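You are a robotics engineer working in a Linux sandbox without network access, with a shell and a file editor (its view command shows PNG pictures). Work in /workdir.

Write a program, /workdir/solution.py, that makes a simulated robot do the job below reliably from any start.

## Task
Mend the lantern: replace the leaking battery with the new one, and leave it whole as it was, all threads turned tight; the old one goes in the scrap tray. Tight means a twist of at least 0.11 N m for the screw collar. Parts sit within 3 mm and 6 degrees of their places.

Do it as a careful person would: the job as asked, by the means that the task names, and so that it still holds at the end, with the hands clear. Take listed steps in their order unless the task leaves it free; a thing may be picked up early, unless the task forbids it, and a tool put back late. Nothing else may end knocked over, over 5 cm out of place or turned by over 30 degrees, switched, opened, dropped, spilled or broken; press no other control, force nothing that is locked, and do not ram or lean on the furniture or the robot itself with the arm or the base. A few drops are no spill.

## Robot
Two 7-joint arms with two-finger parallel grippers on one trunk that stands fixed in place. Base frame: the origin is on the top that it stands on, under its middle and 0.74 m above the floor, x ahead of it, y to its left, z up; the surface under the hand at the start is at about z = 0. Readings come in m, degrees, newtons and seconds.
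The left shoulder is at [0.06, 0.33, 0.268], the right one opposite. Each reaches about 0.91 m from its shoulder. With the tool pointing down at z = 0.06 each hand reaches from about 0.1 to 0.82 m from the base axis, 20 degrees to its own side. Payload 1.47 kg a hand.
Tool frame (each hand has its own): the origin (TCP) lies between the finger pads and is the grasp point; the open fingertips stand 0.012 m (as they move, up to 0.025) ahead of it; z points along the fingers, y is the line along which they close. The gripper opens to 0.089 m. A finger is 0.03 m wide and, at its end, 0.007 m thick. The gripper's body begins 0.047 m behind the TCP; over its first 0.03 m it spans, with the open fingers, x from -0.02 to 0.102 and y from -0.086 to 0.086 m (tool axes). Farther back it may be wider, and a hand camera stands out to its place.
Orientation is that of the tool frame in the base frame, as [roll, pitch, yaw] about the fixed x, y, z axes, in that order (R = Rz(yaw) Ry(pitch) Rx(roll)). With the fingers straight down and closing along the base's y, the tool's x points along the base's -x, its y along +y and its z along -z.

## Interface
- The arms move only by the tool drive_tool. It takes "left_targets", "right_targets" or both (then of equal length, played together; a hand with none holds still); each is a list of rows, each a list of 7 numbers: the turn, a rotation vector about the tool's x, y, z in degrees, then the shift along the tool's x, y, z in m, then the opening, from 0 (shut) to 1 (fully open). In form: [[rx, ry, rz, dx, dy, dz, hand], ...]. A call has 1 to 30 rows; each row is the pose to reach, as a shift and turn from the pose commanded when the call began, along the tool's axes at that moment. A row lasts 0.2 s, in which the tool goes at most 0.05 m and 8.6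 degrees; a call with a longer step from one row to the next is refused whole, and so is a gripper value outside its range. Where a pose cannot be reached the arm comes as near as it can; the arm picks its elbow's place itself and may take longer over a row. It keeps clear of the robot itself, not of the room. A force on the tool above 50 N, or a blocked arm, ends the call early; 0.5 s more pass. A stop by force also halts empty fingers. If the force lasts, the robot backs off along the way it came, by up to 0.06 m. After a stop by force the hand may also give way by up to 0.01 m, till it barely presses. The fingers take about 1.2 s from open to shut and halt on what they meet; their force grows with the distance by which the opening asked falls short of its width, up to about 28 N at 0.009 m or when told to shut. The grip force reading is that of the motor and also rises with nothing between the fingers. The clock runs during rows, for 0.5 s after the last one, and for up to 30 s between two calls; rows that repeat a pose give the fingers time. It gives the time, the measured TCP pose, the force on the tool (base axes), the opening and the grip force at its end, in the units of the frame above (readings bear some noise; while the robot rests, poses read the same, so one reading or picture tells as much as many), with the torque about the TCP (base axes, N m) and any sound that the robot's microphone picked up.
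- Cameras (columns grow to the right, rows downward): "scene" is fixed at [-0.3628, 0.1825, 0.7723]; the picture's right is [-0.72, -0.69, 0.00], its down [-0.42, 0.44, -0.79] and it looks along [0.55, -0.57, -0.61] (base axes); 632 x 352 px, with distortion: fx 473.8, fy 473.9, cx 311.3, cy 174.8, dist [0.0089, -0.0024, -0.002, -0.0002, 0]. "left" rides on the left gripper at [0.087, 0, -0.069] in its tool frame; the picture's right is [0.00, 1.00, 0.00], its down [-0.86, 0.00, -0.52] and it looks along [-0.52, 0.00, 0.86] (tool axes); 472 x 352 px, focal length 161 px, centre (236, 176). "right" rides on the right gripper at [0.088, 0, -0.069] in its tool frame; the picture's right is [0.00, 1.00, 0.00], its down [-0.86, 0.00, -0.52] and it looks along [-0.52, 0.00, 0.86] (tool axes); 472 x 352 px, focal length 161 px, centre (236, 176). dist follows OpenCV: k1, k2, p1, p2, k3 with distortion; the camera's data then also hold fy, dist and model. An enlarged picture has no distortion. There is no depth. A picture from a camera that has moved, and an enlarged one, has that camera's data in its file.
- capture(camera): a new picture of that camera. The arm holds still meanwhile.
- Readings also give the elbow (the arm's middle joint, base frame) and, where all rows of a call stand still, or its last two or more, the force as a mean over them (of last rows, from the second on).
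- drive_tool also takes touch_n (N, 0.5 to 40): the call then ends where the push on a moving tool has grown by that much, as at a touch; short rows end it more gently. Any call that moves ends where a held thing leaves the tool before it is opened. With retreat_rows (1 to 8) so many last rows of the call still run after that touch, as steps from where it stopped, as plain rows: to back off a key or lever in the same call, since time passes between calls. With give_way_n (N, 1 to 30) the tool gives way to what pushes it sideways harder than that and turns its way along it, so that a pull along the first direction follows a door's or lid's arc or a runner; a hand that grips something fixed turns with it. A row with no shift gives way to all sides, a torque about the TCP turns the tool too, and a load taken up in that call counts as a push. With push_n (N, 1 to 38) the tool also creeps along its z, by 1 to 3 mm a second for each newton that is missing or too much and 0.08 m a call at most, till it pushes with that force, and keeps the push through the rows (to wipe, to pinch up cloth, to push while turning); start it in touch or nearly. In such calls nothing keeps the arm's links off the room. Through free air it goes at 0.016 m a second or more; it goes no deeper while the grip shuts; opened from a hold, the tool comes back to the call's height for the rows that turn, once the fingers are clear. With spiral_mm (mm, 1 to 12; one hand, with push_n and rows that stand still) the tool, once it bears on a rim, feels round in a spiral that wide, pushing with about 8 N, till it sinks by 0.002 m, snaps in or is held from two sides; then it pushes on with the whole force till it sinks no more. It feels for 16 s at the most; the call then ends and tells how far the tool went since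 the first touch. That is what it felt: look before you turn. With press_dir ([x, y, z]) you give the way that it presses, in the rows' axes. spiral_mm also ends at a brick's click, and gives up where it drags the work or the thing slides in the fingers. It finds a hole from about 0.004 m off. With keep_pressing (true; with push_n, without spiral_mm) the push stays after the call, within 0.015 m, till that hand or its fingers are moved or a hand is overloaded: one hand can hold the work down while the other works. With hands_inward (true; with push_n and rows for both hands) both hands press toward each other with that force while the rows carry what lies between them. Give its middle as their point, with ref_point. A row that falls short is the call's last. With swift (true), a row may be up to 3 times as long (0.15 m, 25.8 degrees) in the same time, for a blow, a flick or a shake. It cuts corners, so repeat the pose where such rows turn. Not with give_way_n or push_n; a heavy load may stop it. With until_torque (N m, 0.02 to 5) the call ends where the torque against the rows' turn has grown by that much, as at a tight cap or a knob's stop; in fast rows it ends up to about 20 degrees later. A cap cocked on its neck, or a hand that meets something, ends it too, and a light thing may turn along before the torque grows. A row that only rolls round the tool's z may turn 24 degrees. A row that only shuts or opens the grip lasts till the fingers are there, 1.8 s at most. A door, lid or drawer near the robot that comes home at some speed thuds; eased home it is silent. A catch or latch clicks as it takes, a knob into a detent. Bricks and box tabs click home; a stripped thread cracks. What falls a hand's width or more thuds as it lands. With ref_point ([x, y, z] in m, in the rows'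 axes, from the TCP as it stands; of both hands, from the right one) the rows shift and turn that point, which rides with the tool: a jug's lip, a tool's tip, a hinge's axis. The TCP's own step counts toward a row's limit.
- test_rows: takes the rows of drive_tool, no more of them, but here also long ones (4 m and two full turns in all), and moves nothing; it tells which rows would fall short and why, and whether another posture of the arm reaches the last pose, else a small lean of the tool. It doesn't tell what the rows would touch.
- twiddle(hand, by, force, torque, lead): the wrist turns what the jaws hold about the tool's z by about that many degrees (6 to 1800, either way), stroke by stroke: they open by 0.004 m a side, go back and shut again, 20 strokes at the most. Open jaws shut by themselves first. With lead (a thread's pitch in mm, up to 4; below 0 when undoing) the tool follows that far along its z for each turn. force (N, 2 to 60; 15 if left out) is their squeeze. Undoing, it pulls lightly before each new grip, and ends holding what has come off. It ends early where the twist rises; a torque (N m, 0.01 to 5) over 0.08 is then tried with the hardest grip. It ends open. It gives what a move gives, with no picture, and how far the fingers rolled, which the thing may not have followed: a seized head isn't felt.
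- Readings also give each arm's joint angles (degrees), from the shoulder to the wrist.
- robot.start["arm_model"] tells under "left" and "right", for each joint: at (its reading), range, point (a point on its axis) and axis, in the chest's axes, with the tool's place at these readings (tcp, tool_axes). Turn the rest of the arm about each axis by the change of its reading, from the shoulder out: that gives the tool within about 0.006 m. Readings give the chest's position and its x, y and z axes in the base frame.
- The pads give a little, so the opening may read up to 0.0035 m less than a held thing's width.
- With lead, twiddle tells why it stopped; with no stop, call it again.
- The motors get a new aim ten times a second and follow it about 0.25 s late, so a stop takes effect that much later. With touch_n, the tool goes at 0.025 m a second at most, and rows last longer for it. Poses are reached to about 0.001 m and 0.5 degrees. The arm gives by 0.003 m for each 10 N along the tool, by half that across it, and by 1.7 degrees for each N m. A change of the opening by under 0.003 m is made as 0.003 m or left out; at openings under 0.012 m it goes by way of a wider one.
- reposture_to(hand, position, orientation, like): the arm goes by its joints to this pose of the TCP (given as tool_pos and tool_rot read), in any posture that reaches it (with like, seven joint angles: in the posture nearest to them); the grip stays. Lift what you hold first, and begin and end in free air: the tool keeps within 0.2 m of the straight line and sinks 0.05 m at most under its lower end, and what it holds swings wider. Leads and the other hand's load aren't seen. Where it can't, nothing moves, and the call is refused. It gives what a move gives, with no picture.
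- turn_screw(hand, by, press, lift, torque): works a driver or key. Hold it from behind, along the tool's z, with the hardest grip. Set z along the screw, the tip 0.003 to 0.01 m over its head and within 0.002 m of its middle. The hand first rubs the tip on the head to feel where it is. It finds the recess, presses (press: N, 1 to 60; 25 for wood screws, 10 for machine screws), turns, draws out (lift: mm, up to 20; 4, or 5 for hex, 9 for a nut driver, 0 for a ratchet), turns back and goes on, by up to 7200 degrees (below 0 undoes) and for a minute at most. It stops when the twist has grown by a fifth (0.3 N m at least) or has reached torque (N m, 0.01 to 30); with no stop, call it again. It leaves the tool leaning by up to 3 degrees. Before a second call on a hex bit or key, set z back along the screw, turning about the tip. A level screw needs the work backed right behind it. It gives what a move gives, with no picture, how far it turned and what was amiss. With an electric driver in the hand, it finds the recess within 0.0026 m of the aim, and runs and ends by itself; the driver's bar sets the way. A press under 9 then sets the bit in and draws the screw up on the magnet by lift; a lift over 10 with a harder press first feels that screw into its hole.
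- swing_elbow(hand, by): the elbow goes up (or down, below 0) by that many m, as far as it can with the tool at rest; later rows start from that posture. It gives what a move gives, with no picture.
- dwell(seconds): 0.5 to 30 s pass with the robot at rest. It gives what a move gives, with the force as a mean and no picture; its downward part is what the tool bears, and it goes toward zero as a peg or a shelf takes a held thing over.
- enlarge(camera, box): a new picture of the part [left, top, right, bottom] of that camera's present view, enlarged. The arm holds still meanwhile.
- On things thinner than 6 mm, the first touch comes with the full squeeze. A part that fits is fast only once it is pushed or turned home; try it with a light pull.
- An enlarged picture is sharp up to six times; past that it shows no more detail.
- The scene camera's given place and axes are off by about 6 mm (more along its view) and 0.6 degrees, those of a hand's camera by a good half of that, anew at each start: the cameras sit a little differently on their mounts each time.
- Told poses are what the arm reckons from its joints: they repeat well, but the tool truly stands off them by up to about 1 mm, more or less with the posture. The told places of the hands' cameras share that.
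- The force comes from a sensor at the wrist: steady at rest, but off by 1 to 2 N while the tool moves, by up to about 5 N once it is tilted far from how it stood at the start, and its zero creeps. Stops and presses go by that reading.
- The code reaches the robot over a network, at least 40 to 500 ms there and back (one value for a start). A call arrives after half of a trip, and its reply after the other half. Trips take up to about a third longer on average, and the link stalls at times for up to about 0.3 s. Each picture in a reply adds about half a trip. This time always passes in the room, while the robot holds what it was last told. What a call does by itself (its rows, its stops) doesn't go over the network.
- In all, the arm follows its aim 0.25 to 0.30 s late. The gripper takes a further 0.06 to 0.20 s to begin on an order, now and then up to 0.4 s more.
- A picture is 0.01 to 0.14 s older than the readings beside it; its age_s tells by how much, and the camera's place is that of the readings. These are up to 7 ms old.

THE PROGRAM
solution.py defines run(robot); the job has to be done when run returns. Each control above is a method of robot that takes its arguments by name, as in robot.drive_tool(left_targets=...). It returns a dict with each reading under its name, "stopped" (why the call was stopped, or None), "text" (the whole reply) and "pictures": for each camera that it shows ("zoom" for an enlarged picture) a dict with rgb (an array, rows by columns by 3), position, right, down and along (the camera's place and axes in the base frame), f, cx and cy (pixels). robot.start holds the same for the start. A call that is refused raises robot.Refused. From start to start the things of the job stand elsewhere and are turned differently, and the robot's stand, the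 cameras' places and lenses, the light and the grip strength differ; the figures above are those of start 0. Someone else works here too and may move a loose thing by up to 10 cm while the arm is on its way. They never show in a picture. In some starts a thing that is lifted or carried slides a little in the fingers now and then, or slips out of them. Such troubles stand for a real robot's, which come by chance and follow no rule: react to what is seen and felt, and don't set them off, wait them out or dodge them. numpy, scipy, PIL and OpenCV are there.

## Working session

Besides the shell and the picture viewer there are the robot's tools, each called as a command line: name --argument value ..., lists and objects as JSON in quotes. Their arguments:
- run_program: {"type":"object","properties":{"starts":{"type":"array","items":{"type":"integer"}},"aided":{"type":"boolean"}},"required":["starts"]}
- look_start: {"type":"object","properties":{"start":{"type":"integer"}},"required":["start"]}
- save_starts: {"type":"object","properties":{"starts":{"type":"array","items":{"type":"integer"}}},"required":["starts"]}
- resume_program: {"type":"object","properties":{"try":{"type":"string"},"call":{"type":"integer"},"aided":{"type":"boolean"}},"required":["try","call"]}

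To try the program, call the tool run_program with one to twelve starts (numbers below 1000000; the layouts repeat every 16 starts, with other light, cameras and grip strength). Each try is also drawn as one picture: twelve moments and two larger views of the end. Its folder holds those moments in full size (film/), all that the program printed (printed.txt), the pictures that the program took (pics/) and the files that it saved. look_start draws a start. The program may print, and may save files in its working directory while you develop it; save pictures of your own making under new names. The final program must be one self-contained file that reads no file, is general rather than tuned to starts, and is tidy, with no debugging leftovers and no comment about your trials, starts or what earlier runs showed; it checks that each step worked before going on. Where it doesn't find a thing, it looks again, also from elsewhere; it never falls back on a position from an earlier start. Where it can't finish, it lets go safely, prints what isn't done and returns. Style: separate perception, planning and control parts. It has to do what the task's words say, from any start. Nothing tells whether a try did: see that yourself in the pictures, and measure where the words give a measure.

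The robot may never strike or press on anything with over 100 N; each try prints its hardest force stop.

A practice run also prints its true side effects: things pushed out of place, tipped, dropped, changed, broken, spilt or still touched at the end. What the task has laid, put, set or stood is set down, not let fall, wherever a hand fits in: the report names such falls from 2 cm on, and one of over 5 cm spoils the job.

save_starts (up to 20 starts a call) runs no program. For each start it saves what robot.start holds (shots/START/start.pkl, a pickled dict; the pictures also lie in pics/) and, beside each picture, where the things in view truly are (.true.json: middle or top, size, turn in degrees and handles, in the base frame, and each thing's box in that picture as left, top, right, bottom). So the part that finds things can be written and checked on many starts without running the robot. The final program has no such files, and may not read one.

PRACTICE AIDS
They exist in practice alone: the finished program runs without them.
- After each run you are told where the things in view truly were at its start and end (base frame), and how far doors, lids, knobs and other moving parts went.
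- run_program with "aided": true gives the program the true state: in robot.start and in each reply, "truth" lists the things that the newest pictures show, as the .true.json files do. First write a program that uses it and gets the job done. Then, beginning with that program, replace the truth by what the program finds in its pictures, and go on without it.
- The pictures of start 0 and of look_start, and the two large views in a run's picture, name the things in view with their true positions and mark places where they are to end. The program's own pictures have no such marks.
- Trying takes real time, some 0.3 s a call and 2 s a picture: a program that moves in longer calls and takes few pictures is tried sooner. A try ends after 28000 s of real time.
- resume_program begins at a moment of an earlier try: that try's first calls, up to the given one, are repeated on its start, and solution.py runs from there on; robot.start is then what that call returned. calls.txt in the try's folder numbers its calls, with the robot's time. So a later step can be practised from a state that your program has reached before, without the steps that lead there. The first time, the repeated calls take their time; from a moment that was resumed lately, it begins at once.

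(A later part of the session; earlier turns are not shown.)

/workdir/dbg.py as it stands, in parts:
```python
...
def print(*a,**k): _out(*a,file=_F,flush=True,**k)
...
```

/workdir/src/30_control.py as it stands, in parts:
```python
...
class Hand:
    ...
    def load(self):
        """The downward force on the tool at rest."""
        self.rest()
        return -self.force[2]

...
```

```bash
cd /workdir && cat dbg.py inj1.py ed.py stats.py dev.py; cat src/20_kin.py
```

```text
import pickle, traceback, time
np.set_printoptions(precision=4,suppress=True,linewidth=220)
_LOG=[]; _T={}; _J=[]; _out=print; _F=open('dbg.txt','w'); _N=[0]; _SEEN={}; _EV=[]
def print(*a,**k): _out(*a,file=_F,flush=True,**k)
_WATCH=('lantern base','scrap tray','new battery','leaking battery','lamp unit','lantern hood')
_NAMES={'lantern':'lantern base','scrap tray':'scrap tray','leaking battery':'leaking battery','new battery':'new battery','lamp unit':'lamp unit','top':'lantern hood'}
_HALF={'lantern':0.026,'scrap tray':0.015,'leaking battery':0.0305,'new battery':0.0305,'lamp unit':0.0295,'top':0.071}
class _Spy:
    def __init__(s,r): s._r=r; s.t=0
    def __getattr__(s,k):
        f=getattr(s._r,k)
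        if k in('start','Refused'): return f
        def g(**kw):
            try: r=f(**kw)
            except s._r.Refused as e: print('   REFUSED',k,str(e)[:160]); raise
            s.t=r.get('time_s',s.t); t=r.get('truth'); t=t['things'] if isinstance(t,dict) else t
            for x in t or []:
                if 'centre' in x: _T[x['name']]=x
            _N[0]+=1
            held=[_NAMES[j.hold.part.name] for j in _J if j.hold]
            for n in _WATCH:
                if n in _T:
                    c=np.array(_T[n]['centre'])
                    if n in _SEEN and n not in held and np.linalg.norm((c-_SEEN[n])*[1,1,0.5])>0.006: print('   MOVED call',_N[0],'t=%.0f'%s.t,n,_SEEN[n],'->',c,'tilt',_T[n]['tilt']); _EV.append('moved '+n)
                    _SEEN[n]=c
            if r.get('stopped'): print('   stop t=%.0f'%s.t,k,str(r['stopped'])[:110])
            ex=[l for l in r['text'].split('\n') if any(w in l for w in('sound','heard','thud','crack','click','out of reach','fall short'))]
            if ex: print('   text t=%.0f'%s.t,k,str(ex)[:200])
            return r
        return g
def _true(part):
    x=_T.get(_NAMES[part.name]); return None if x is None else np.array(x['centre'])-_HALF[part.name]*UP
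def _mm(v): return (np.array(v)*1000).round(1)
def _wrap(cls,name,after=None,before=None):
    f=getattr(cls,name)
    def g(self,*a,**k):
        if before: before(self,*a)
        r=f(self,*a,**k)
        if after: after(self,r,*a)
        return r
    setattr(cls,name,g)
def _snap(c,v,*a):
    j=[j for j in _J if j.camera is c][0]
    _LOG.append(dict(t=c.robot.t,rgb=v.rgb,eye=v.eye,axes=v.axes,focal=v.focal,centre=v.centre,pos=c.hand.pos,rot=c.hand.rot,opening=c.hand.opening,joints=c.hand.joints,truth=dict(_T),
        places={p.name:x for p,x in j.scene.places.items()},stack=[p.name for p in j.scene.stack],undone=j.scene.undone,hold=j.hold and (j.hold.part.name,j.hold.pos,j.hold.rot)))
_wrap(Camera,'wide',_snap); _wrap(Camera,'close',_snap); _wrap(Job,'__init__',lambda s,r,*a:_J.append(s))
_fit=fit; _last=[0]; _best=[0]
def fit(*a,**k):
    r=_fit(*a,**k); _last[0]=r[1]; _best[0]=max(_best[0],r[1])
    if k.get('camera'): print('   calib',round(r[1],2),_mm(r[2]))
    return r
def _conf(s,r,part,place):
    t=_true(part)
    if part in s.scene.lying: print('   lying',heading_of(s.scene.lying[part].rot[:,2]).round(),end='')
    print('   see#%d %s %s %.2f'%(len(_LOG)-1,part.name,r,_last[0]),'moved',_mm(s.scene.places[part]-place)[:2],'err',None if t is None else _mm(s.scene.places[part]-t)[:2])
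_wrap(Job,'confirm',_conf)
_prev=[None]
def _held(s,r,*a):
    b=s.hold.body(s.hand); t=_true(s.hold.part)
    print('   held#%d %.2f'%(len(_LOG)-1,_best[0]),'change',_mm(b.pos-_prev[0].pos),'lean %.1f'%np.degrees(np.arccos(min(1,b.rot[2,2]))),'err',None if t is None else (_mm(b.pos+b.rot[:,2]*_HALF[s.hold.part.name]-t-_HALF[s.hold.part.name]*UP),_T[_NAMES[s.hold.part.name]]['tilt']))
_wrap(Job,'check_hold',_held,lambda s,*a:(_prev.__setitem__(0,s.hold.body(s.hand)),_best.__setitem__(0,0)))
for _n in ('prepare','find','bring','take_lying','lay_down','undo_collar','tighten_collar','inspect','finish'):
    _wrap(Job,_n,before=lambda s,*a,_n=_n:print('== call %d t=%.0f'%(_N[0],s.hand.robot.t),_n,[getattr(p,'name',None) for p in a]))

_wrap(Job,'come_over',lambda s,r,*a:print('   plan tilt %d bearings %d %d height %.3f to'%(r[0].tilt,r[0].first_bearing,r[0].last_bearing,r[0].height),r[1].round(3),s.hand.joints.round()))
_wrap(Job,'reach_collar',lambda s,r:print('   sweep',r.tilt,r.middle,r.half,s.hand.joints.round()))
_wrap(Job,'leave_collar',before=lambda s,*a:print('   leave',s.scene.undone,s.hand.joints.round()))
_wrap(Job,'lower',lambda s,r,place,h:print('   lower',r,_mm(s.hold.body(s.hand).pos-place),s.hand.force))
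_wrap(Job,'collar_twist',lambda s,r:print('   twist %.2f'%r,s.scene.undone,_T.get('lantern base',{}).get('yaw')) if s.scene.undone<70 or abs(r)>0.08 else None)
_wrap(Job,'stroke',lambda s,r,*a,**k:print('[%s %s F%.0f]'%(_T.get('lantern base',{}).get('yaw'),_mm(_true(BASE)-s.scene.places[BASE])[:2].round().astype(int) if _T else '',s.hand.force[2]),end=''))
_wrap(Job,'collar_is_free',lambda s,r:print('   free',r,s.scene.undone))
_wrap(Job,'explore',lambda s,r:print('   found',[(p.name,x.round(3)[:2]) for p,x in s.scene.places.items()]))
_wrap(Job,'fell_back',lambda s,r,p:print('   fell back',r,'%.2f'%_last[0]))
_wrap(Planner,'pinches',lambda s,r,*a:print('   pinches',[tuple(vars(p).values()) for p,j in r[:4]]))
_run=run
def run(robot):
    try: _run(_Spy(robot))
    except Exception: print(traceback.format_exc()); _out(traceback.format_exc().strip().split('\n')[-1])
    _F.flush(); _out(_N,[l.replace('; trying again','')[:90] for l in open('dbg.txt').read().split('\n') if 'again' in l or 'Given' in l or 'Not done' in l or 'mended' in l or 'INJECT' in l])
    for k in ('lantern base','screw collar','lantern globe','lantern hood','lamp unit','seal ring','reflector','new battery','leaking battery'):
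        if k in _T: print(k,_T[k]['centre'],_T[k]['yaw'],_T[k]['tilt'],end='; ')
    pickle.dump(dict(log=_LOG,tall=[j.planner.tall.data for j in _J],bare=[j.bare for j in _J]),open('log.pkl','wb'))

_RNG=[None]; _DROP={}
_carry=Job.carry
def _carry_drop(self,target,straighten):
    if _RNG[0] is None:
        _RNG[0]=np.random.default_rng(int(self.hand.robot.start['pictures']['scene']['rgb'].sum()))
        r=_RNG[0]; kind=int(abs(self.scene.places[BASE][0])*1000+abs(self.scene.places[BASE][1])*1000+r.integers(100))%5
        if kind<3:
            _DROP[NEW,False]=r.uniform(0.25,0.8)
            if kind==0: _DROP[OLD,False]=r.uniform(0.4,0.9)
        else: _DROP[[LAMP,TOP][kind-3],False]=r.uniform(0.4,0.95)
    share=_DROP.pop((self.hold.part,straighten),None)
    if share is None: return _carry(self,target,straighten)
    hand=self.hand; drive=hand.drive
    def d(poses,**k):
        del hand.drive
        n=max(1,int(share*len(poses))); w=self.hold.width+0.012
        print('INJECT drop',self.hold.part.name,'%.2f'%share,'height %.3f'%(poses[n][0][2]-hand.pos[2]+self.hold.body(hand).pos[2]))
        drive(poses[:n]+[(*p[:2],w) for p in poses[n:n+3]]); hand.rest(); hand.grip(0.0); return False
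    hand.drive=d
    try: return _carry(self,target,straighten)
    finally: hand.__dict__.pop('drive',None)
Job.carry=_carry_drop
def sub(f,a,b,n=1):
    s=open('/workdir/src/'+f).read(); assert s.count(a)>=1,(f,a)
    if n==1: assert s.count(a)==1,(f,a,s.count(a))
    open('/workdir/src/'+f,'w').write(s.replace(a,b))
def between(f,a,b,new):
    s=open('/workdir/src/'+f).read(); assert s.count(a)==1,(f,a,s.count(a)); i=s.index(a); j=s.index(b,i) if b else len(s)
    open('/workdir/src/'+f,'w').write(s[:i]+new+s[j:])
import re,sys,glob,numpy as np
for d in sorted(sum([glob.glob(f'runs/{a}_*') for a in sys.argv[1:]],[])):
    L=open(d+'/dbg.txt').read().split('\n'); print('##',d)
    for l in L:
        m=re.match(r'\s+held#(\d+) ([\d.]+) change \[(.*?)\] lean ([\d.]+) err (.*)',l)
        if m:
            ch=np.array(m[3].split(),float); e=re.search(r'\[(.*?)\]',m[5]); e=np.array(e[1].split(','),float) if e else np.zeros(3)
            if float(m[2])<0.7 or np.abs(ch).max()>1.5 or float(m[4])>2 or np.abs(e).max()>1.3: print(l[:150])
        m=re.match(r'\s+see#(\d+) (.*) (True|False) ([\d.]+) moved \[(.*?)\] err (.*)',l)
        if m:
            e=np.array(m[6].strip('[]').split(),float) if m[6]!='None' else np.zeros(2)
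            if float(m[4])<0.6 or np.abs(e).max()>1.3: print(l[:150])
        if any(w in l for w in('MOVED','REFUSED','text t','lower False','trying again','Trouble','Error','Not done')) or ('stop t' in l and 'as much as was asked' not in l): print(l[:170])
import pickle,glob,sys,os,time
for f in sorted(glob.glob('/workdir/src/*.py')): exec(compile(open(f).read(),f,'exec'))
from PIL import Image
np.set_printoptions(precision=4,suppress=True,linewidth=200)
def mkview(p,pos,rot,opening):
    v=View(p['rgb'],np.array(p['position']),np.stack([p['right'],p['down'],p['along']],1),p['f'],np.array([p['cx'],p['cy']])-0.5)
    v.clear=gripper_mask(v,np.array(pos),rot,opening); return v
def draw(v,bodies,others=(),s=2,mask=False):
    im=cv2.resize(v.rgb,None,fx=s,fy=s,interpolation=cv2.INTER_CUBIC)
    if bodies:
        P,N=visible_edges(v,bodies,list(others))
        for u in (v.project(P)+0.5)*s-0.5: cv2.circle(im,tuple(np.round(u*16).astype(int)),14,(0,255,255),-1,cv2.LINE_AA,4)
    if mask:
        m=cv2.resize(v.clear,None,fx=s,fy=s,interpolation=cv2.INTER_NEAREST); cs,_=cv2.findContours(m,cv2.RETR_LIST,cv2.CHAIN_APPROX_NONE); cv2.drawContours(im,cs,-1,(255,0,255),1)
    return im
def mont(ims,n,out='/tmp/m.png'):
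    h=max(i.shape[0] for i in ims); w=max(i.shape[1] for i in ims); M=np.zeros((h*((len(ims)+n-1)//n),w*n,3),np.uint8)
    for k,i in enumerate(ims): M[h*(k//n):h*(k//n)+i.shape[0],w*(k%n):w*(k%n)+i.shape[1]]=i
    Image.fromarray(M).save(out)
def load13(s):
    D=pickle.load(open(glob.glob(f'runs/01[34]_start{s}/log.pkl')[0],'rb'))
    for e in D['log']: e['view']=mkview(e['pic'],e['pos'],e['rot'],e['opening'])
    D['survey']=[e['view'] for e in D['log'] if e['tag']=='survey']; D['lantern']=[e['view'] for e in D['log'] if e['tag']=='lantern']
    D['truth']={}
    for e in D['log']: D['truth'].update(e['truth'])
    D['foot']=np.array([0.06,0.33 if D['side']=='left' else -0.33,0]); return D
STARTS=[16,18,20,21,25,27,29,30]
PARTS={p.name:p for p in (BASE,TRAY,OLD,NEW,LAMP,TOP)}
def loadrun(d):
    D=pickle.load(open(glob.glob(f'runs/{d}')[0]+'/log.pkl','rb'))
    for e in D['log']:
        v=View(e['rgb'],e['eye'],e['axes'],e['focal'],e['centre']); v.clear=gripper_mask(v,e['pos'],e['rot'],e['opening']); e['view']=v
        S=Scene(); S.places={PARTS[k]:x for k,x in e['places'].items()}; S.stack=[PARTS[k] for k in e['stack']]; S.undone=e.get('undone',0); e['scene']=S
        e['held']=[Body(PARTS[e['hold'][0]].hanging,e['pos']+e['rot']@e['hold'][1],e['rot']@e['hold'][2])] if e['hold'] else []
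    return D['log']
def show(e,s=1,what=None):
    b=[x for x in e['scene'].bodies() if x.shape is not TRAY.shape]+e['held']
    im=draw(e['view'],b if what is None else what,s=s,mask=True); k=480/max(im.shape[:2]); return cv2.resize(im,None,fx=k,fy=k,interpolation=cv2.INTER_AREA)
# ---------------------------------------------------------------------------
# Planning
# ---------------------------------------------------------------------------

def tool_axes(heading, tilt):
    """The tool pointing down with its camera toward `heading`, then tilted.

    A positive tilt raises the camera and points the fingers along the heading.
    The fingers always close along a level line, as upright round parts need.
    """
    ahead = level(heading)
    angle = np.radians(tilt)[..., None]
    cos, sin = np.cos(angle), np.sin(angle)
    x, z = cos * ahead + sin * UP, sin * ahead - cos * UP
    return np.stack([x, np.cross(z, x), z], axis=-1)


class Arm:
    """The kinematics of one arm; every method works on many postures at once."""

    LIMIT_MARGIN = 4.0

    def __init__(self, start, side):
        model = start["arm_model"][side]
        chest, axes = np.array(start["chest position"]), np.array(start["chest axes"])
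        self.at = np.array(model["at"])
        self.low, self.high = np.array(model["range"]).T
        self.points = np.array(model["point"]) @ axes + chest
        self.axes = unit(np.array(model["axis"]) @ axes)
        self.tcp = np.array(model["tcp"]) @ axes + chest
        self.tool = (np.array(model["tool_axes"]) @ axes).T
        self.foot = self.points[0] * [1, 1, 0]
        self.outward = np.sign(self.foot[1])

    def forward(self, joints):
        """TCP places, tool axes, and a point and the axis of each joint."""
        turn = np.tile(np.eye(3), (len(joints), 1, 1))
        shift = np.zeros((len(joints), 3))
        points, axes = [], []
        for point, axis, angle in zip(self.points, self.axes, (joints - self.at).T):
            points.append(turn @ point + shift)
            axes.append(turn @ axis)
            turn = turn @ Rotation.from_rotvec(np.outer(angle, axis), degrees=True).as_matrix()
            shift = points[-1] - turn @ point
        return turn @ self.tcp + shift, turn @ self.tool, np.stack(points, 1), np.stack(axes, 1)

    def solve(self, joints, pos, rot, rounds, free=1.0):
        """The least change of the free joints that reaches the poses, and whether it does."""
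        for _ in range(rounds):
            tcp, tool, points, axes = self.forward(joints)
            twist = Rotation.from_matrix(rot @ tool.transpose(0, 2, 1)).as_rotvec()
            error = np.hstack([pos - tcp, 0.3 * twist])
            moves = np.concatenate([np.cross(axes, tcp[:, None] - points), 0.3 * axes], axis=2)
            moves = moves * np.reshape(free, (-1, 1))
            gram = moves.transpose(0, 2, 1) @ moves + 1e-5 * np.eye(6)
            step = np.degrees(moves @ np.linalg.solve(gram, error[..., None]))[..., 0]
            joints = joints + step / np.maximum(1.0, np.abs(step).max(1, keepdims=True) / 15.0)
        return joints, np.linalg.norm(error, axis=1) < 0.001

    def posture(self, pos, rot, swing=0.0):
        """Postures with the elbow up, swung aside by `swing`, and whether they are valid."""
        wrist = pos - 0.25 * rot[:, :, 2]
        joints = np.tile([0.0, -10.0, 0.0, 140.0, 0.0, 60.0, 0.0], (len(pos), 1))
        joints[:, 0] = heading_of(wrist - self.foot) * self.axes[0, 2]
        joints[:, 2] = swing
        _, tool, _, axes = self.forward(joints)
        sine = np.sum(np.cross(tool[:, :, 1], rot[:, :, 1]) * axes[:, 6], axis=1)
        joints[:, 6] = np.degrees(np.arctan2(sine, np.sum(tool[:, :, 1] * rot[:, :, 1], axis=1)))
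        joints, reached = self.solve(joints, pos, rot, 30, free=np.arange(7) != 2)
        joints[:, 6] = wrapped(joints[:, 6])
        return joints, reached & (self.slack(joints) > 0)

    def slack(self, joints):
        """How far the nearest joint is from its end, beyond the margin."""
        return np.minimum(joints - self.low, self.high - joints).min(axis=-1) - self.LIMIT_MARGIN

    def links(self, joints):
        """Balls (centres, radii) that cover the arm from the elbow to the gripper's body."""
        tcp, tool, points, axes = self.forward(joints)
        elbow, wrist = points[:, 3], points[:, 4]
        forearm = axes[:, 4] * np.sign(np.sum(axes[:, 4] * (elbow - wrist), axis=1))[:, None]
        centres = [elbow] + [wrist + back * forearm for back in (0.3, 0.2, 0.1, 0.0)]
        centres += [tcp - back * tool[:, :, 2] for back in (0.25, 0.2, 0.15)]
        return np.stack(centres, 1), np.array([0.075, 0.07, 0.07, 0.07, 0.065, 0.055, 0.05, 0.048])


def line(pos_a, rot_a, pos_b, rot_b, step=0.04, turn=8.0):
    """Poses along a straight line, with a gentle start and end."""
    spin = Rotation.from_matrix(rot_b @ rot_a.T).as_rotvec(degrees=True)
    shares = eased(max(np.linalg.norm(pos_b - pos_a) / step, np.linalg.norm(spin) / turn))
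    return [(pos_a + share * (pos_b - pos_a),
             Rotation.from_rotvec(share * spin, degrees=True).as_matrix() @ rot_a) for share in shares]


def eased(steps):
    """Shares of a way of so many full steps, with half steps at both ends."""
    if steps <= 0.5:
        return np.array([1.0])
    sizes = np.concatenate([[0.5], np.ones(int(np.ceil(steps - 1.0))), [0.5]])
    return np.cumsum(sizes) / sizes.sum()
```

```bash
cd /workdir && sed -n '/INJECT/,$p' runs/021_start1/dbg.txt | cut -c1-200 | head -70; grep -n "opening\|grip" runs/021_start1/calls.txt | head -5; head -5 runs/021_start1/calls.txt | cut -c1-300
```

```text
INJECT drop leaking battery 0.76 height 0.071
the leaking battery has slipped out; trying again
== call 169 t=328 find ['leaking battery']
   fell back False 0.84
   see#30 leaking battery False 0.29 moved [0. 0.] err [34.7 15.5]
   see#33 leaking battery False 0.40 moved [ -0.5 -11.5] err [34.7 15.5]
   see#35 leaking battery False 0.41 moved [-6. 64.] err [34.7 15.5]
   lying -121.0   see#37 leaking battery True 0.76 moved [-4.7 -9.9] err [0.4 0.3]
== call 188 t=346 bring ['new battery', 'lantern']
   plan tilt -24 bearings 15 30 height 0.071 to [ 0.204 -0.407  0.008] [-82. -33.  -2. 163.  -5.  73.  -6.]
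   see#38 new battery True 0.96 moved [ 0.1 -0.2] err [ 0.5 -0.1]
   see#39 new battery True 0.99 moved [-0.2  0.2] err [0.3 0.1]
INJECT drop new battery 0.79 height 0.071
the new battery has slipped out; trying again
== call 207 t=373 find ['new battery']
   fell back False 0.54
   see#44 new battery False 0.56 moved [0. 0.] err [ 58.3 103.8]
   lying -123.0   see#47 new battery True 0.76 moved [-2.8  2.5] err [0.9 0.9]
== call 227 t=394 bring ['new battery', 'lantern']
== call 227 t=394 take_lying ['new battery']
   pinches [(180, 0.03, 17, 0, 0.008), (0, 0.03, -17, 0, 0.008), (180, 0.014, 17, 0, 0.008), (0, 0.014, -17, 0, 0.008)]
   lying -121.0   see#49 new battery True 0.66 moved [ 0.4 -1.1] err [ 1.3 -0.2]
   MOVED call 237 t=420 scrap tray [ 0.177 -0.576  0.015] -> [ 0.177 -0.577  0.133] tilt 0
   MOVED call 237 t=420 leaking battery [ 0.145 -0.582  0.02 ] -> [ 0.145 -0.582  0.138] tilt 90
   MOVED call 238 t=430 scrap tray [ 0.177 -0.577  0.133] -> [ 0.077 -0.551  0.126] tilt 1
   MOVED call 238 t=430 leaking battery [ 0.145 -0.582  0.138] -> [ 0.057 -0.538  0.131] tilt 90
   held#50 1.00 change [-1.8 -0.5 -0.4] lean 90.5 err (array([-0. , -0. , -0.6]), 90)
== call 240 t=431 lay_down [None]
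   MOVED call 241 t=434 scrap tray [ 0.077 -0.551  0.126] -> [ 0.081 -0.558  0.075] tilt 1
   MOVED call 241 t=434 leaking battery [ 0.057 -0.538  0.131] -> [ 0.061 -0.545  0.081] tilt 90
   MOVED call 242 t=437 scrap tray [ 0.081 -0.558  0.075] -> [ 0.081 -0.559  0.015] tilt 0
   MOVED call 242 t=437 leaking battery [ 0.061 -0.545  0.081] -> [ 0.061 -0.546  0.02 ] tilt 90
   stop t=437 drive_tool stopped in row 3 (right hand): the force on the tool changed by as much as was asked; the commanded pose now l
   MOVED call 243 t=438 leaking battery [ 0.061 -0.546  0.02 ] -> [ 0.077 -0.538  0.02 ] tilt 90
== call 244 t=440 find ['new battery']
   fell back False 1.00
   lying -62.0   see#52 new battery True 0.92 moved [-0.3 -1.1] err [-0.2  0.1]
== call 249 t=447 bring ['new battery', 'lantern']
== call 249 t=447 take_lying ['new battery']
   pinches [(0, 0.044, -17, 0, 0.008), (0, 0.03, -17, 0, 0.008), (180, 0.03, 17, 0, 0.008), (90, 0.03, 0, np.int64(12), 0.006)]
   lying 118.0   see#54 new battery True 0.64 moved [-5.5 10.3] err [-5.6 10.3]
   text t=462 drive_tool ["right hand out of reach, approached as far as the arm can: row 1 (row 1: the arm would meet the robot's body; short by 0.013 m and 0.0 degrees)"]
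   lying 118.0   see#56 new battery True 0.58 moved [-0.1  0.4] err [-5.7 10.8]
   text t=479 drive_tool ["right hand out of reach, approached as far as the arm can: row 1 (row 1: the arm would meet the robot's body; short by 0.008 m and 0.0 degrees)"]
   lying -61.0   see#58 new battery True 0.72 moved [ 6.2 -9.8] err [0.5 0.9]
   MOVED call 277 t=500 scrap tray [ 0.082 -0.557  0.015] -> [ 0.081 -0.558  0.134] tilt 1
   MOVED call 277 t=500 leaking battery [ 0.079 -0.535  0.02 ] -> [ 0.078 -0.536  0.139] tilt 89
   MOVED call 278 t=504 scrap tray [ 0.081 -0.558  0.134] -> [ 0.077 -0.552  0.126] tilt 0
   MOVED call 278 t=504 leaking battery [ 0.078 -0.536  0.139] -> [ 0.075 -0.53   0.132] tilt 89
   held#59 0.98 change [-0.8 -0.3 -0.3] lean 90.7 err (array([-0. , -0.1, -0.5]), 90)
== call 280 t=505 lay_down [None]
   MOVED call 281 t=508 scrap tray [ 0.077 -0.552  0.126] -> [ 0.082 -0.559  0.075] tilt 1
   MOVED call 281 t=508 leaking battery [ 0.075 -0.53   0.131] -> [ 0.08  -0.537  0.08 ] tilt 89
   MOVED call 282 t=511 scrap tray [ 0.082 -0.559  0.075] -> [ 0.082 -0.559  0.015] tilt 0
   MOVED call 282 t=511 leaking battery [ 0.08  -0.537  0.08 ] -> [ 0.079 -0.537  0.02 ] tilt 89
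   stop t=511 drive_tool stopped in row 3 (right hand): the force on the tool changed by as much as was asked; the commanded pose now l
== call 284 t=514 find ['new battery']
   fell back False 0.98
   lying -62.0   see#61 new battery True 0.94 moved [-0.5 -1. ] err [-0.4  0.1]
== call 289 t=521 bring ['new battery', 'lantern']
== call 289 t=521 take_lying ['new battery']
   pinches [(0, 0.044, -17, 0, 0.008), (0, 0.03, -17, 0, 0.008), (180, 0.03, 17, 0, 0.008), (90, 0.03, 0, np.int64(12), 0.006)]
   lying -62.0   see#63 new battery False 0.57 moved [0. 0.] err [-0.4  0.1]
   lying -67.0   see#66 new battery True 0.64 moved [ 10.7 -11.5] err [2. 1.]
   MOVED call 305 t=548 scrap tray [ 0.081 -0.563  0.015] -> [ 0.082 -0.563  0.134] tilt 1
   MOVED call 305 t=548 leaking battery [ 0.081 -0.542  0.02 ] -> [ 0.082 -0.541  0.139] tilt 89
   MOVED call 306 t=552 scrap tray [ 0.082 -0.563  0.134] -> [ 0.337 -0.317  0.251] tilt 2
   MOVED call 306 t=552 leaking battery [ 0.082 -0.541  0.139] -> [ 0.319 -0.305  0.256] tilt 87
   MOVED call 307 t=556 scrap tray [ 0.337 -0.317  0.251] -> [ 0.394 -0.072  0.154] tilt 90
   MOVED call 307 t=556 leaking battery [ 0.319 -0.305  0.256] -> [ 0.418 -0.061  0.132] tilt 0
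1 1.8 s drive_tool
2 5.3 s reposture_to
3 6.7 s drive_tool
4 9.4 s reposture_to
5 10.9 s reposture_to
```

```bash
cd /workdir && for s in 13 5; do echo "#### $s"; sed -n '/INJECT/,$p' runs/021_start$s/dbg.txt | cut -c1-170 | head -45; done
```

```text
#### 13
INJECT drop lamp unit 0.60 height 0.106
the lamp unit has slipped out; trying again
== call 141 t=310 find ['lamp unit']
   fell back False 0.84
   see#25 lamp unit False 0.18 moved [0. 0.] err [78.8 -7.1]
   see#27 lamp unit False 0.00 moved [  29.6 -136.8] err [78.8 -7.1]
   see#28 lamp unit False 0.02 moved [-100. -140.] err [78.8 -7.1]
   see#29 lamp unit False 0.13 moved [ -2.4 -78.4] err [78.8 -7.1]
   see#30 lamp unit False 0.11 moved [0. 0.] err [78.8 -7.1]
   see#32 lamp unit False 0.30 moved [ -39. -114.] err [78.8 -7.1]
   see#33 lamp unit True 0.86 moved [ 1.2 -1.4] err [-0.  -0.5]
== call 161 t=329 bring ['leaking battery', 'scrap tray']
   plan tilt -24 bearings 0 0 height 0.071 to [ 0.242 -0.424  0.004] [-81. -32.  -2. 161.  -1.  74.   1.]
   see#34 lantern True 0.87 moved [-0.1 -0.1] err [-0.2  0.3]
   see#35 lantern True 0.91 moved [ 0.1 -0. ] err [-0.1  0.2]
   held#36 0.96 change [ 0.  -0.3  0. ] lean 0.3 err (array([0.2, 0. , 0.2]), 0)
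   held#38 0.96 change [ 0. -0.  0.] lean 0.3 err (array([0.2, 0. , 0.1]), 0)
   stop t=361 drive_tool stopped in row 6 (right hand): the force on the tool changed by as much as was asked; the commanded pose now l
   lower True [-0.   0.1  0.3] [ 0.2 -0.3  0.9]
   see#39 leaking battery True 0.93 moved [-0.5  0.2] err [-0.4  0.3]
== call 189 t=365 bring ['new battery', 'lantern']
   plan tilt -24 bearings 0 0 height 0.071 to [ 0.082 -0.501  0.008] [-87.  -5.  -3. 140.  -0.  69.   0.]
   see#40 new battery True 0.94 moved [0.2 0. ] err [0.2 0.4]
   see#41 new battery True 0.93 moved [-0.2  0.3] err [0.1 0.6]
   held#42 0.99 change [ 0.1 -1.1  0.6] lean 0.1 err (array([-0.1, -0.7,  0.4]), 0)
   see#43 lantern True 0.90 moved [-0.2 -0. ] err [-0.2  0.2]
   held#44 0.98 change [ 0.   0.1 -0.1] lean 0.1 err (array([-0.1, -0.8,  0.3]), 0)
   see#45 lantern True 0.89 moved [ 0.  -0.1] err [-0.2  0.1]
   stop t=401 drive_tool stopped in row 6 (right hand): the force on the tool changed by as much as was asked; the commanded pose now l
   lower True [ 0.1 -0.2 -0.3] [ 0.  -0.5  0.8]
   see#46 lantern True 0.87 moved [0.  0.2] err [-0.2  0.3]
== call 223 t=405 bring ['lamp unit', 'lantern']
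   plan tilt -16 bearings 30 15 height 0.106 to [ 0.082 -0.501  0.052] [-65. -23.  -0. 156.  -8.  61. -20.]
   see#47 lamp unit True 0.80 moved [0.1 0.5] err [0.1 0.1]
   see#48 lamp unit False 0.00 moved [0. 0.] err [0.1 0.1]
   see#50 lamp unit False 0.35 moved [-98. -98.] err [0.1 0.1]
   see#51 lamp unit False 0.07 moved [ -20. -124.] err [0.1 0.1]
the lamp unit is not where it was; trying again
== call 239 t=423 find ['lamp unit']
   fell back False 0.07
   see#52 lamp unit True 0.79 moved [-0.1  0.1] err [-0.   0.2]
== call 242 t=426 bring ['lamp unit', 'lantern']
   plan tilt -16 bearings 30 15 height 0.106 to [ 0.082 -0.501  0.052] [-64. -23.  -2. 156.  -8.  61. -20.]
   see#53 lamp unit True 0.73 moved [-0.1 -0.3] err [-0.1 -0.1]
   see#54 lamp unit False 0.00 moved [0. 0.] err [-0.1 -0.1]
#### 5
INJECT drop top 0.42 height 0.146
the top has slipped out; trying again
== call 114 t=253 find ['top']
   fell back False 0.83
   see#21 top False 0.17 moved [0. 0.] err [ 38.9 -43.5]
   see#23 top False 0.26 moved [133.6 -73.2] err [ 38.9 -43.5]
   see#24 top False 0.19 moved [-10.5 -14.2] err [ 38.9 -43.5]
   see#25 top False 0.28 moved [ 104. -108.] err [ 38.9 -43.5]
   see#26 top False 0.08 moved [0. 0.] err [ 38.9 -43.5]
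   see#28 top False 0.33 moved [  80.  -138.5] err [ 38.9 -43.5]
   see#29 top False 0.17 moved [32.   9.1] err [ 38.9 -43.5]
   see#30 top False 0.29 moved [  40.  -106.3] err [ 38.9 -43.5]
   see#31 top False 0.08 moved [0. 0.] err [ 38.9 -43.5]
   see#33 top False 0.19 moved [ -6.5 -49.5] err [ 38.9 -43.5]
   see#34 top False 0.41 moved [ 86.2 -39.6] err [ 38.9 -43.5]
   see#35 top False 0.12 moved [81.3  6.4] err [ 38.9 -43.5]
   see#43 top False 0.16 moved [0. 0.] err [-302.9  182. ]
   see#45 top False 0.17 moved [11.7  8.3] err [-302.9  182. ]
   see#46 top False 0.21 moved [ 28.  137.7] err [-302.9  182. ]
   see#47 top False 0.20 moved [ 32. -12.] err [-302.9  182. ]
   see#48 top False 0.23 moved [0. 0.] err [-302.9  182. ]
   see#50 top False 0.23 moved [11.2  6. ] err [-302.9  182. ]
   see#51 top False 0.23 moved [ 37. 125.] err [-302.9  182. ]
   see#52 top False 0.15 moved [-20.  62.] err [-302.9  182. ]
   see#53 top False 0.21 moved [0. 0.] err [-302.9  182. ]
   see#55 top False 0.21 moved [ 9.8 14.5] err [-302.9  182. ]
   see#56 top False 0.24 moved [16.5 96.5] err [-302.9  182. ]
   see#57 top False 0.24 moved [32. -8.] err [-302.9  182. ]
   see#58 top False 0.25 moved [0. 0.] err [-54.4  11.9]
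   see#60 top False 0.07 moved [ 87. -59.] err [-54.4  11.9]
   see#61 top False 0.14 moved [-25.7  21.7] err [-54.4  11.9]
   see#62 top False 0.20 moved [136.  66.] err [-54.4  11.9]
   stop t=354 reposture_to stopped (left hand): the force on the tool passed its limit at 56 N (the readings are from after the stop); th
   see#63 top False 0.18 moved [0. 0.] err [-52.4  11.9]
   see#65 top False 0.31 moved [134.   69.3] err [-52.4  11.9]
   see#66 top False 0.11 moved [ 93.3 -36.9] err [-52.4  11.9]
   see#67 top False 0.37 moved [-31.8 -11.1] err [-52.4  11.9]
   MOVED call 232 t=368 lantern hood [0.214 0.303 0.134] -> [0.207 0.303 0.137] tilt 7
   stop t=368 reposture_to stopped (left hand): the force on the tool passed its limit at 56 N (the readings are from after the stop); th
   MOVED call 234 t=374 lantern hood [0.208 0.303 0.137] -> [0.216 0.304 0.134] tilt 0
   see#68 top False 0.46 moved [0. 0.] err [-52.4   7.9]
   see#70 top False 0.08 moved [69.5 98.5] err [-52.4   7.9]
   see#71 top False 0.22 moved [-28.5  35.2] err [-52.4   7.9]
   see#72 top False 0.00 moved [-85.6 -24. ] err [-52.4   7.9]
   see#80 top False 0.12 moved [0. 0.] err [-301.3  177.4]
```

```bash
cd /workdir && cat > /tmp/a.py <<'E'
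import pickle,glob,numpy as np
for d in sorted(glob.glob('runs/02[01]_*')+glob.glob('runs/019_*')):
    try: L=pickle.load(open(d+'/log.pkl','rb'))['log']
    except Exception as e: continue
    o={}
    for k,e in enumerate(L):
        if e['hold']: o.setdefault(e['hold'][0][:4],[]).append(round(e['opening']*1000,1))
    print(d[5:],{k:sorted(set(v)) for k,v in o.items()})
E
python /tmp/a.py; cat runs/021_start1/printed.txt | tail -20 | cut -c1-300
```

```text
019_start50 {'top': [58.8], 'lamp': [15.7], 'leak': [32.8], 'new ': [32.5]}
019_start52 {'top': [58.4], 'lamp': [15.6, 16.0], 'leak': [32.4], 'new ': [32.8]}
019_start53 {'top': [58.9], 'lamp': [15.6], 'leak': [32.4], 'new ': [32.8]}
019_start54 {'top': [58.1], 'lamp': [16.0], 'leak': [32.7], 'new ': [32.7]}
019_start55 {'top': [58.8], 'lamp': [16.0], 'leak': [32.8], 'new ': [32.4]}
019_start56 {'top': [58.9], 'lamp': [15.7], 'leak': [32.8]}
019_start57 {'top': [58.9], 'lamp': [15.9], 'leak': [32.8], 'new ': [32.5]}
019_start58 {'top': [58.9], 'lamp': [15.7, 16.0], 'leak': [32.8], 'new ': [32.8]}
019_start59 {'top': [58.4, 58.8], 'lamp': [15.7], 'leak': [32.9], 'new ': [32.5]}
019_start60 {'top': [58.3], 'lamp': [15.8], 'leak': [32.8], 'new ': [32.4]}
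019_start61 {'top': [58.7], 'lamp': [16.1], 'leak': [32.3], 'new ': [32.8]}
019_start62 {'top': [58.3], 'lamp': [15.7], 'leak': [32.8], 'new ': [32.5]}
020_start0 {'top': [58.8], 'lamp': [15.6], 'leak': [32.4]}
020_start1 {'top': [58.9], 'lamp': [15.5], 'leak': [32.9]}
020_start10 {'top': [58.8], 'lamp': [16.0], 'leak': [32.4]}
020_start11 {'top': [58.3], 'lamp': [15.5], 'leak': [32.5], 'new ': [32.9]}
020_start2 {'top': [58.9], 'lamp': [15.6], 'new ': [61.2]}
020_start3 {'top': [58.8], 'lamp': [16.0]}
020_start4 {'top': [58.3], 'lamp': [15.9], 'leak': [32.4]}
020_start5 {'top': [58.9], 'lamp': [16.1], 'leak': [32.5]}
020_start6 {'top': [58.3], 'lamp': [16.1]}
020_start7 {'top': [58.8], 'lamp': [15.9], 'leak': [32.7]}
020_start8 {'top': [58.7], 'lamp': [15.5]}
020_start9 {'top': [58.9], 'lamp': [16.0]}
021_start0 {'top': [58.8], 'lamp': [16.1], 'leak': [32.9], 'new ': [32.4, 32.9]}
021_start1 {'top': [58.9], 'lamp': [15.5, 16.1], 'new ': [32.9, 35.7]}
021_start11 {'top': [58.3], 'lamp': [15.5], 'leak': [32.5]}
021_start12 {'top': [58.5], 'lamp': [15.6, 16.0], 'leak': [32.6], 'new ': [32.3, 32.6]}
021_start13 {'top': [58.8], 'leak': [32.5], 'new ': [32.5]}
021_start14 {'top': [58.3], 'lamp': [15.7], 'leak': [32.5], 'new ': [32.5]}
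021_start2 {'lamp': [15.6], 'leak': [32.7], 'new ': [32.7], 'top': [58.1]}
021_start3 {'lamp': [16.0], 'leak': [32.6], 'new ': [32.6], 'top': [58.8]}
021_start4 {'top': [58.3], 'lamp': [15.7], 'leak': [32.7], 'new ': [32.4, 61.3]}
021_start5 {}
021_start7 {'top': [58.8]}
021_start8 {}
[1111] ['INJECT drop leaking battery 0.76 height 0.071', 'the leaking battery has slipped out', 'INJECT drop new battery 0.79 height 0.071', 'the new battery has slipped out', 'the new battery has slipped out', 'Given up: the leaking battery cannot be found.', 'Not done: the leaking battery is not i
```

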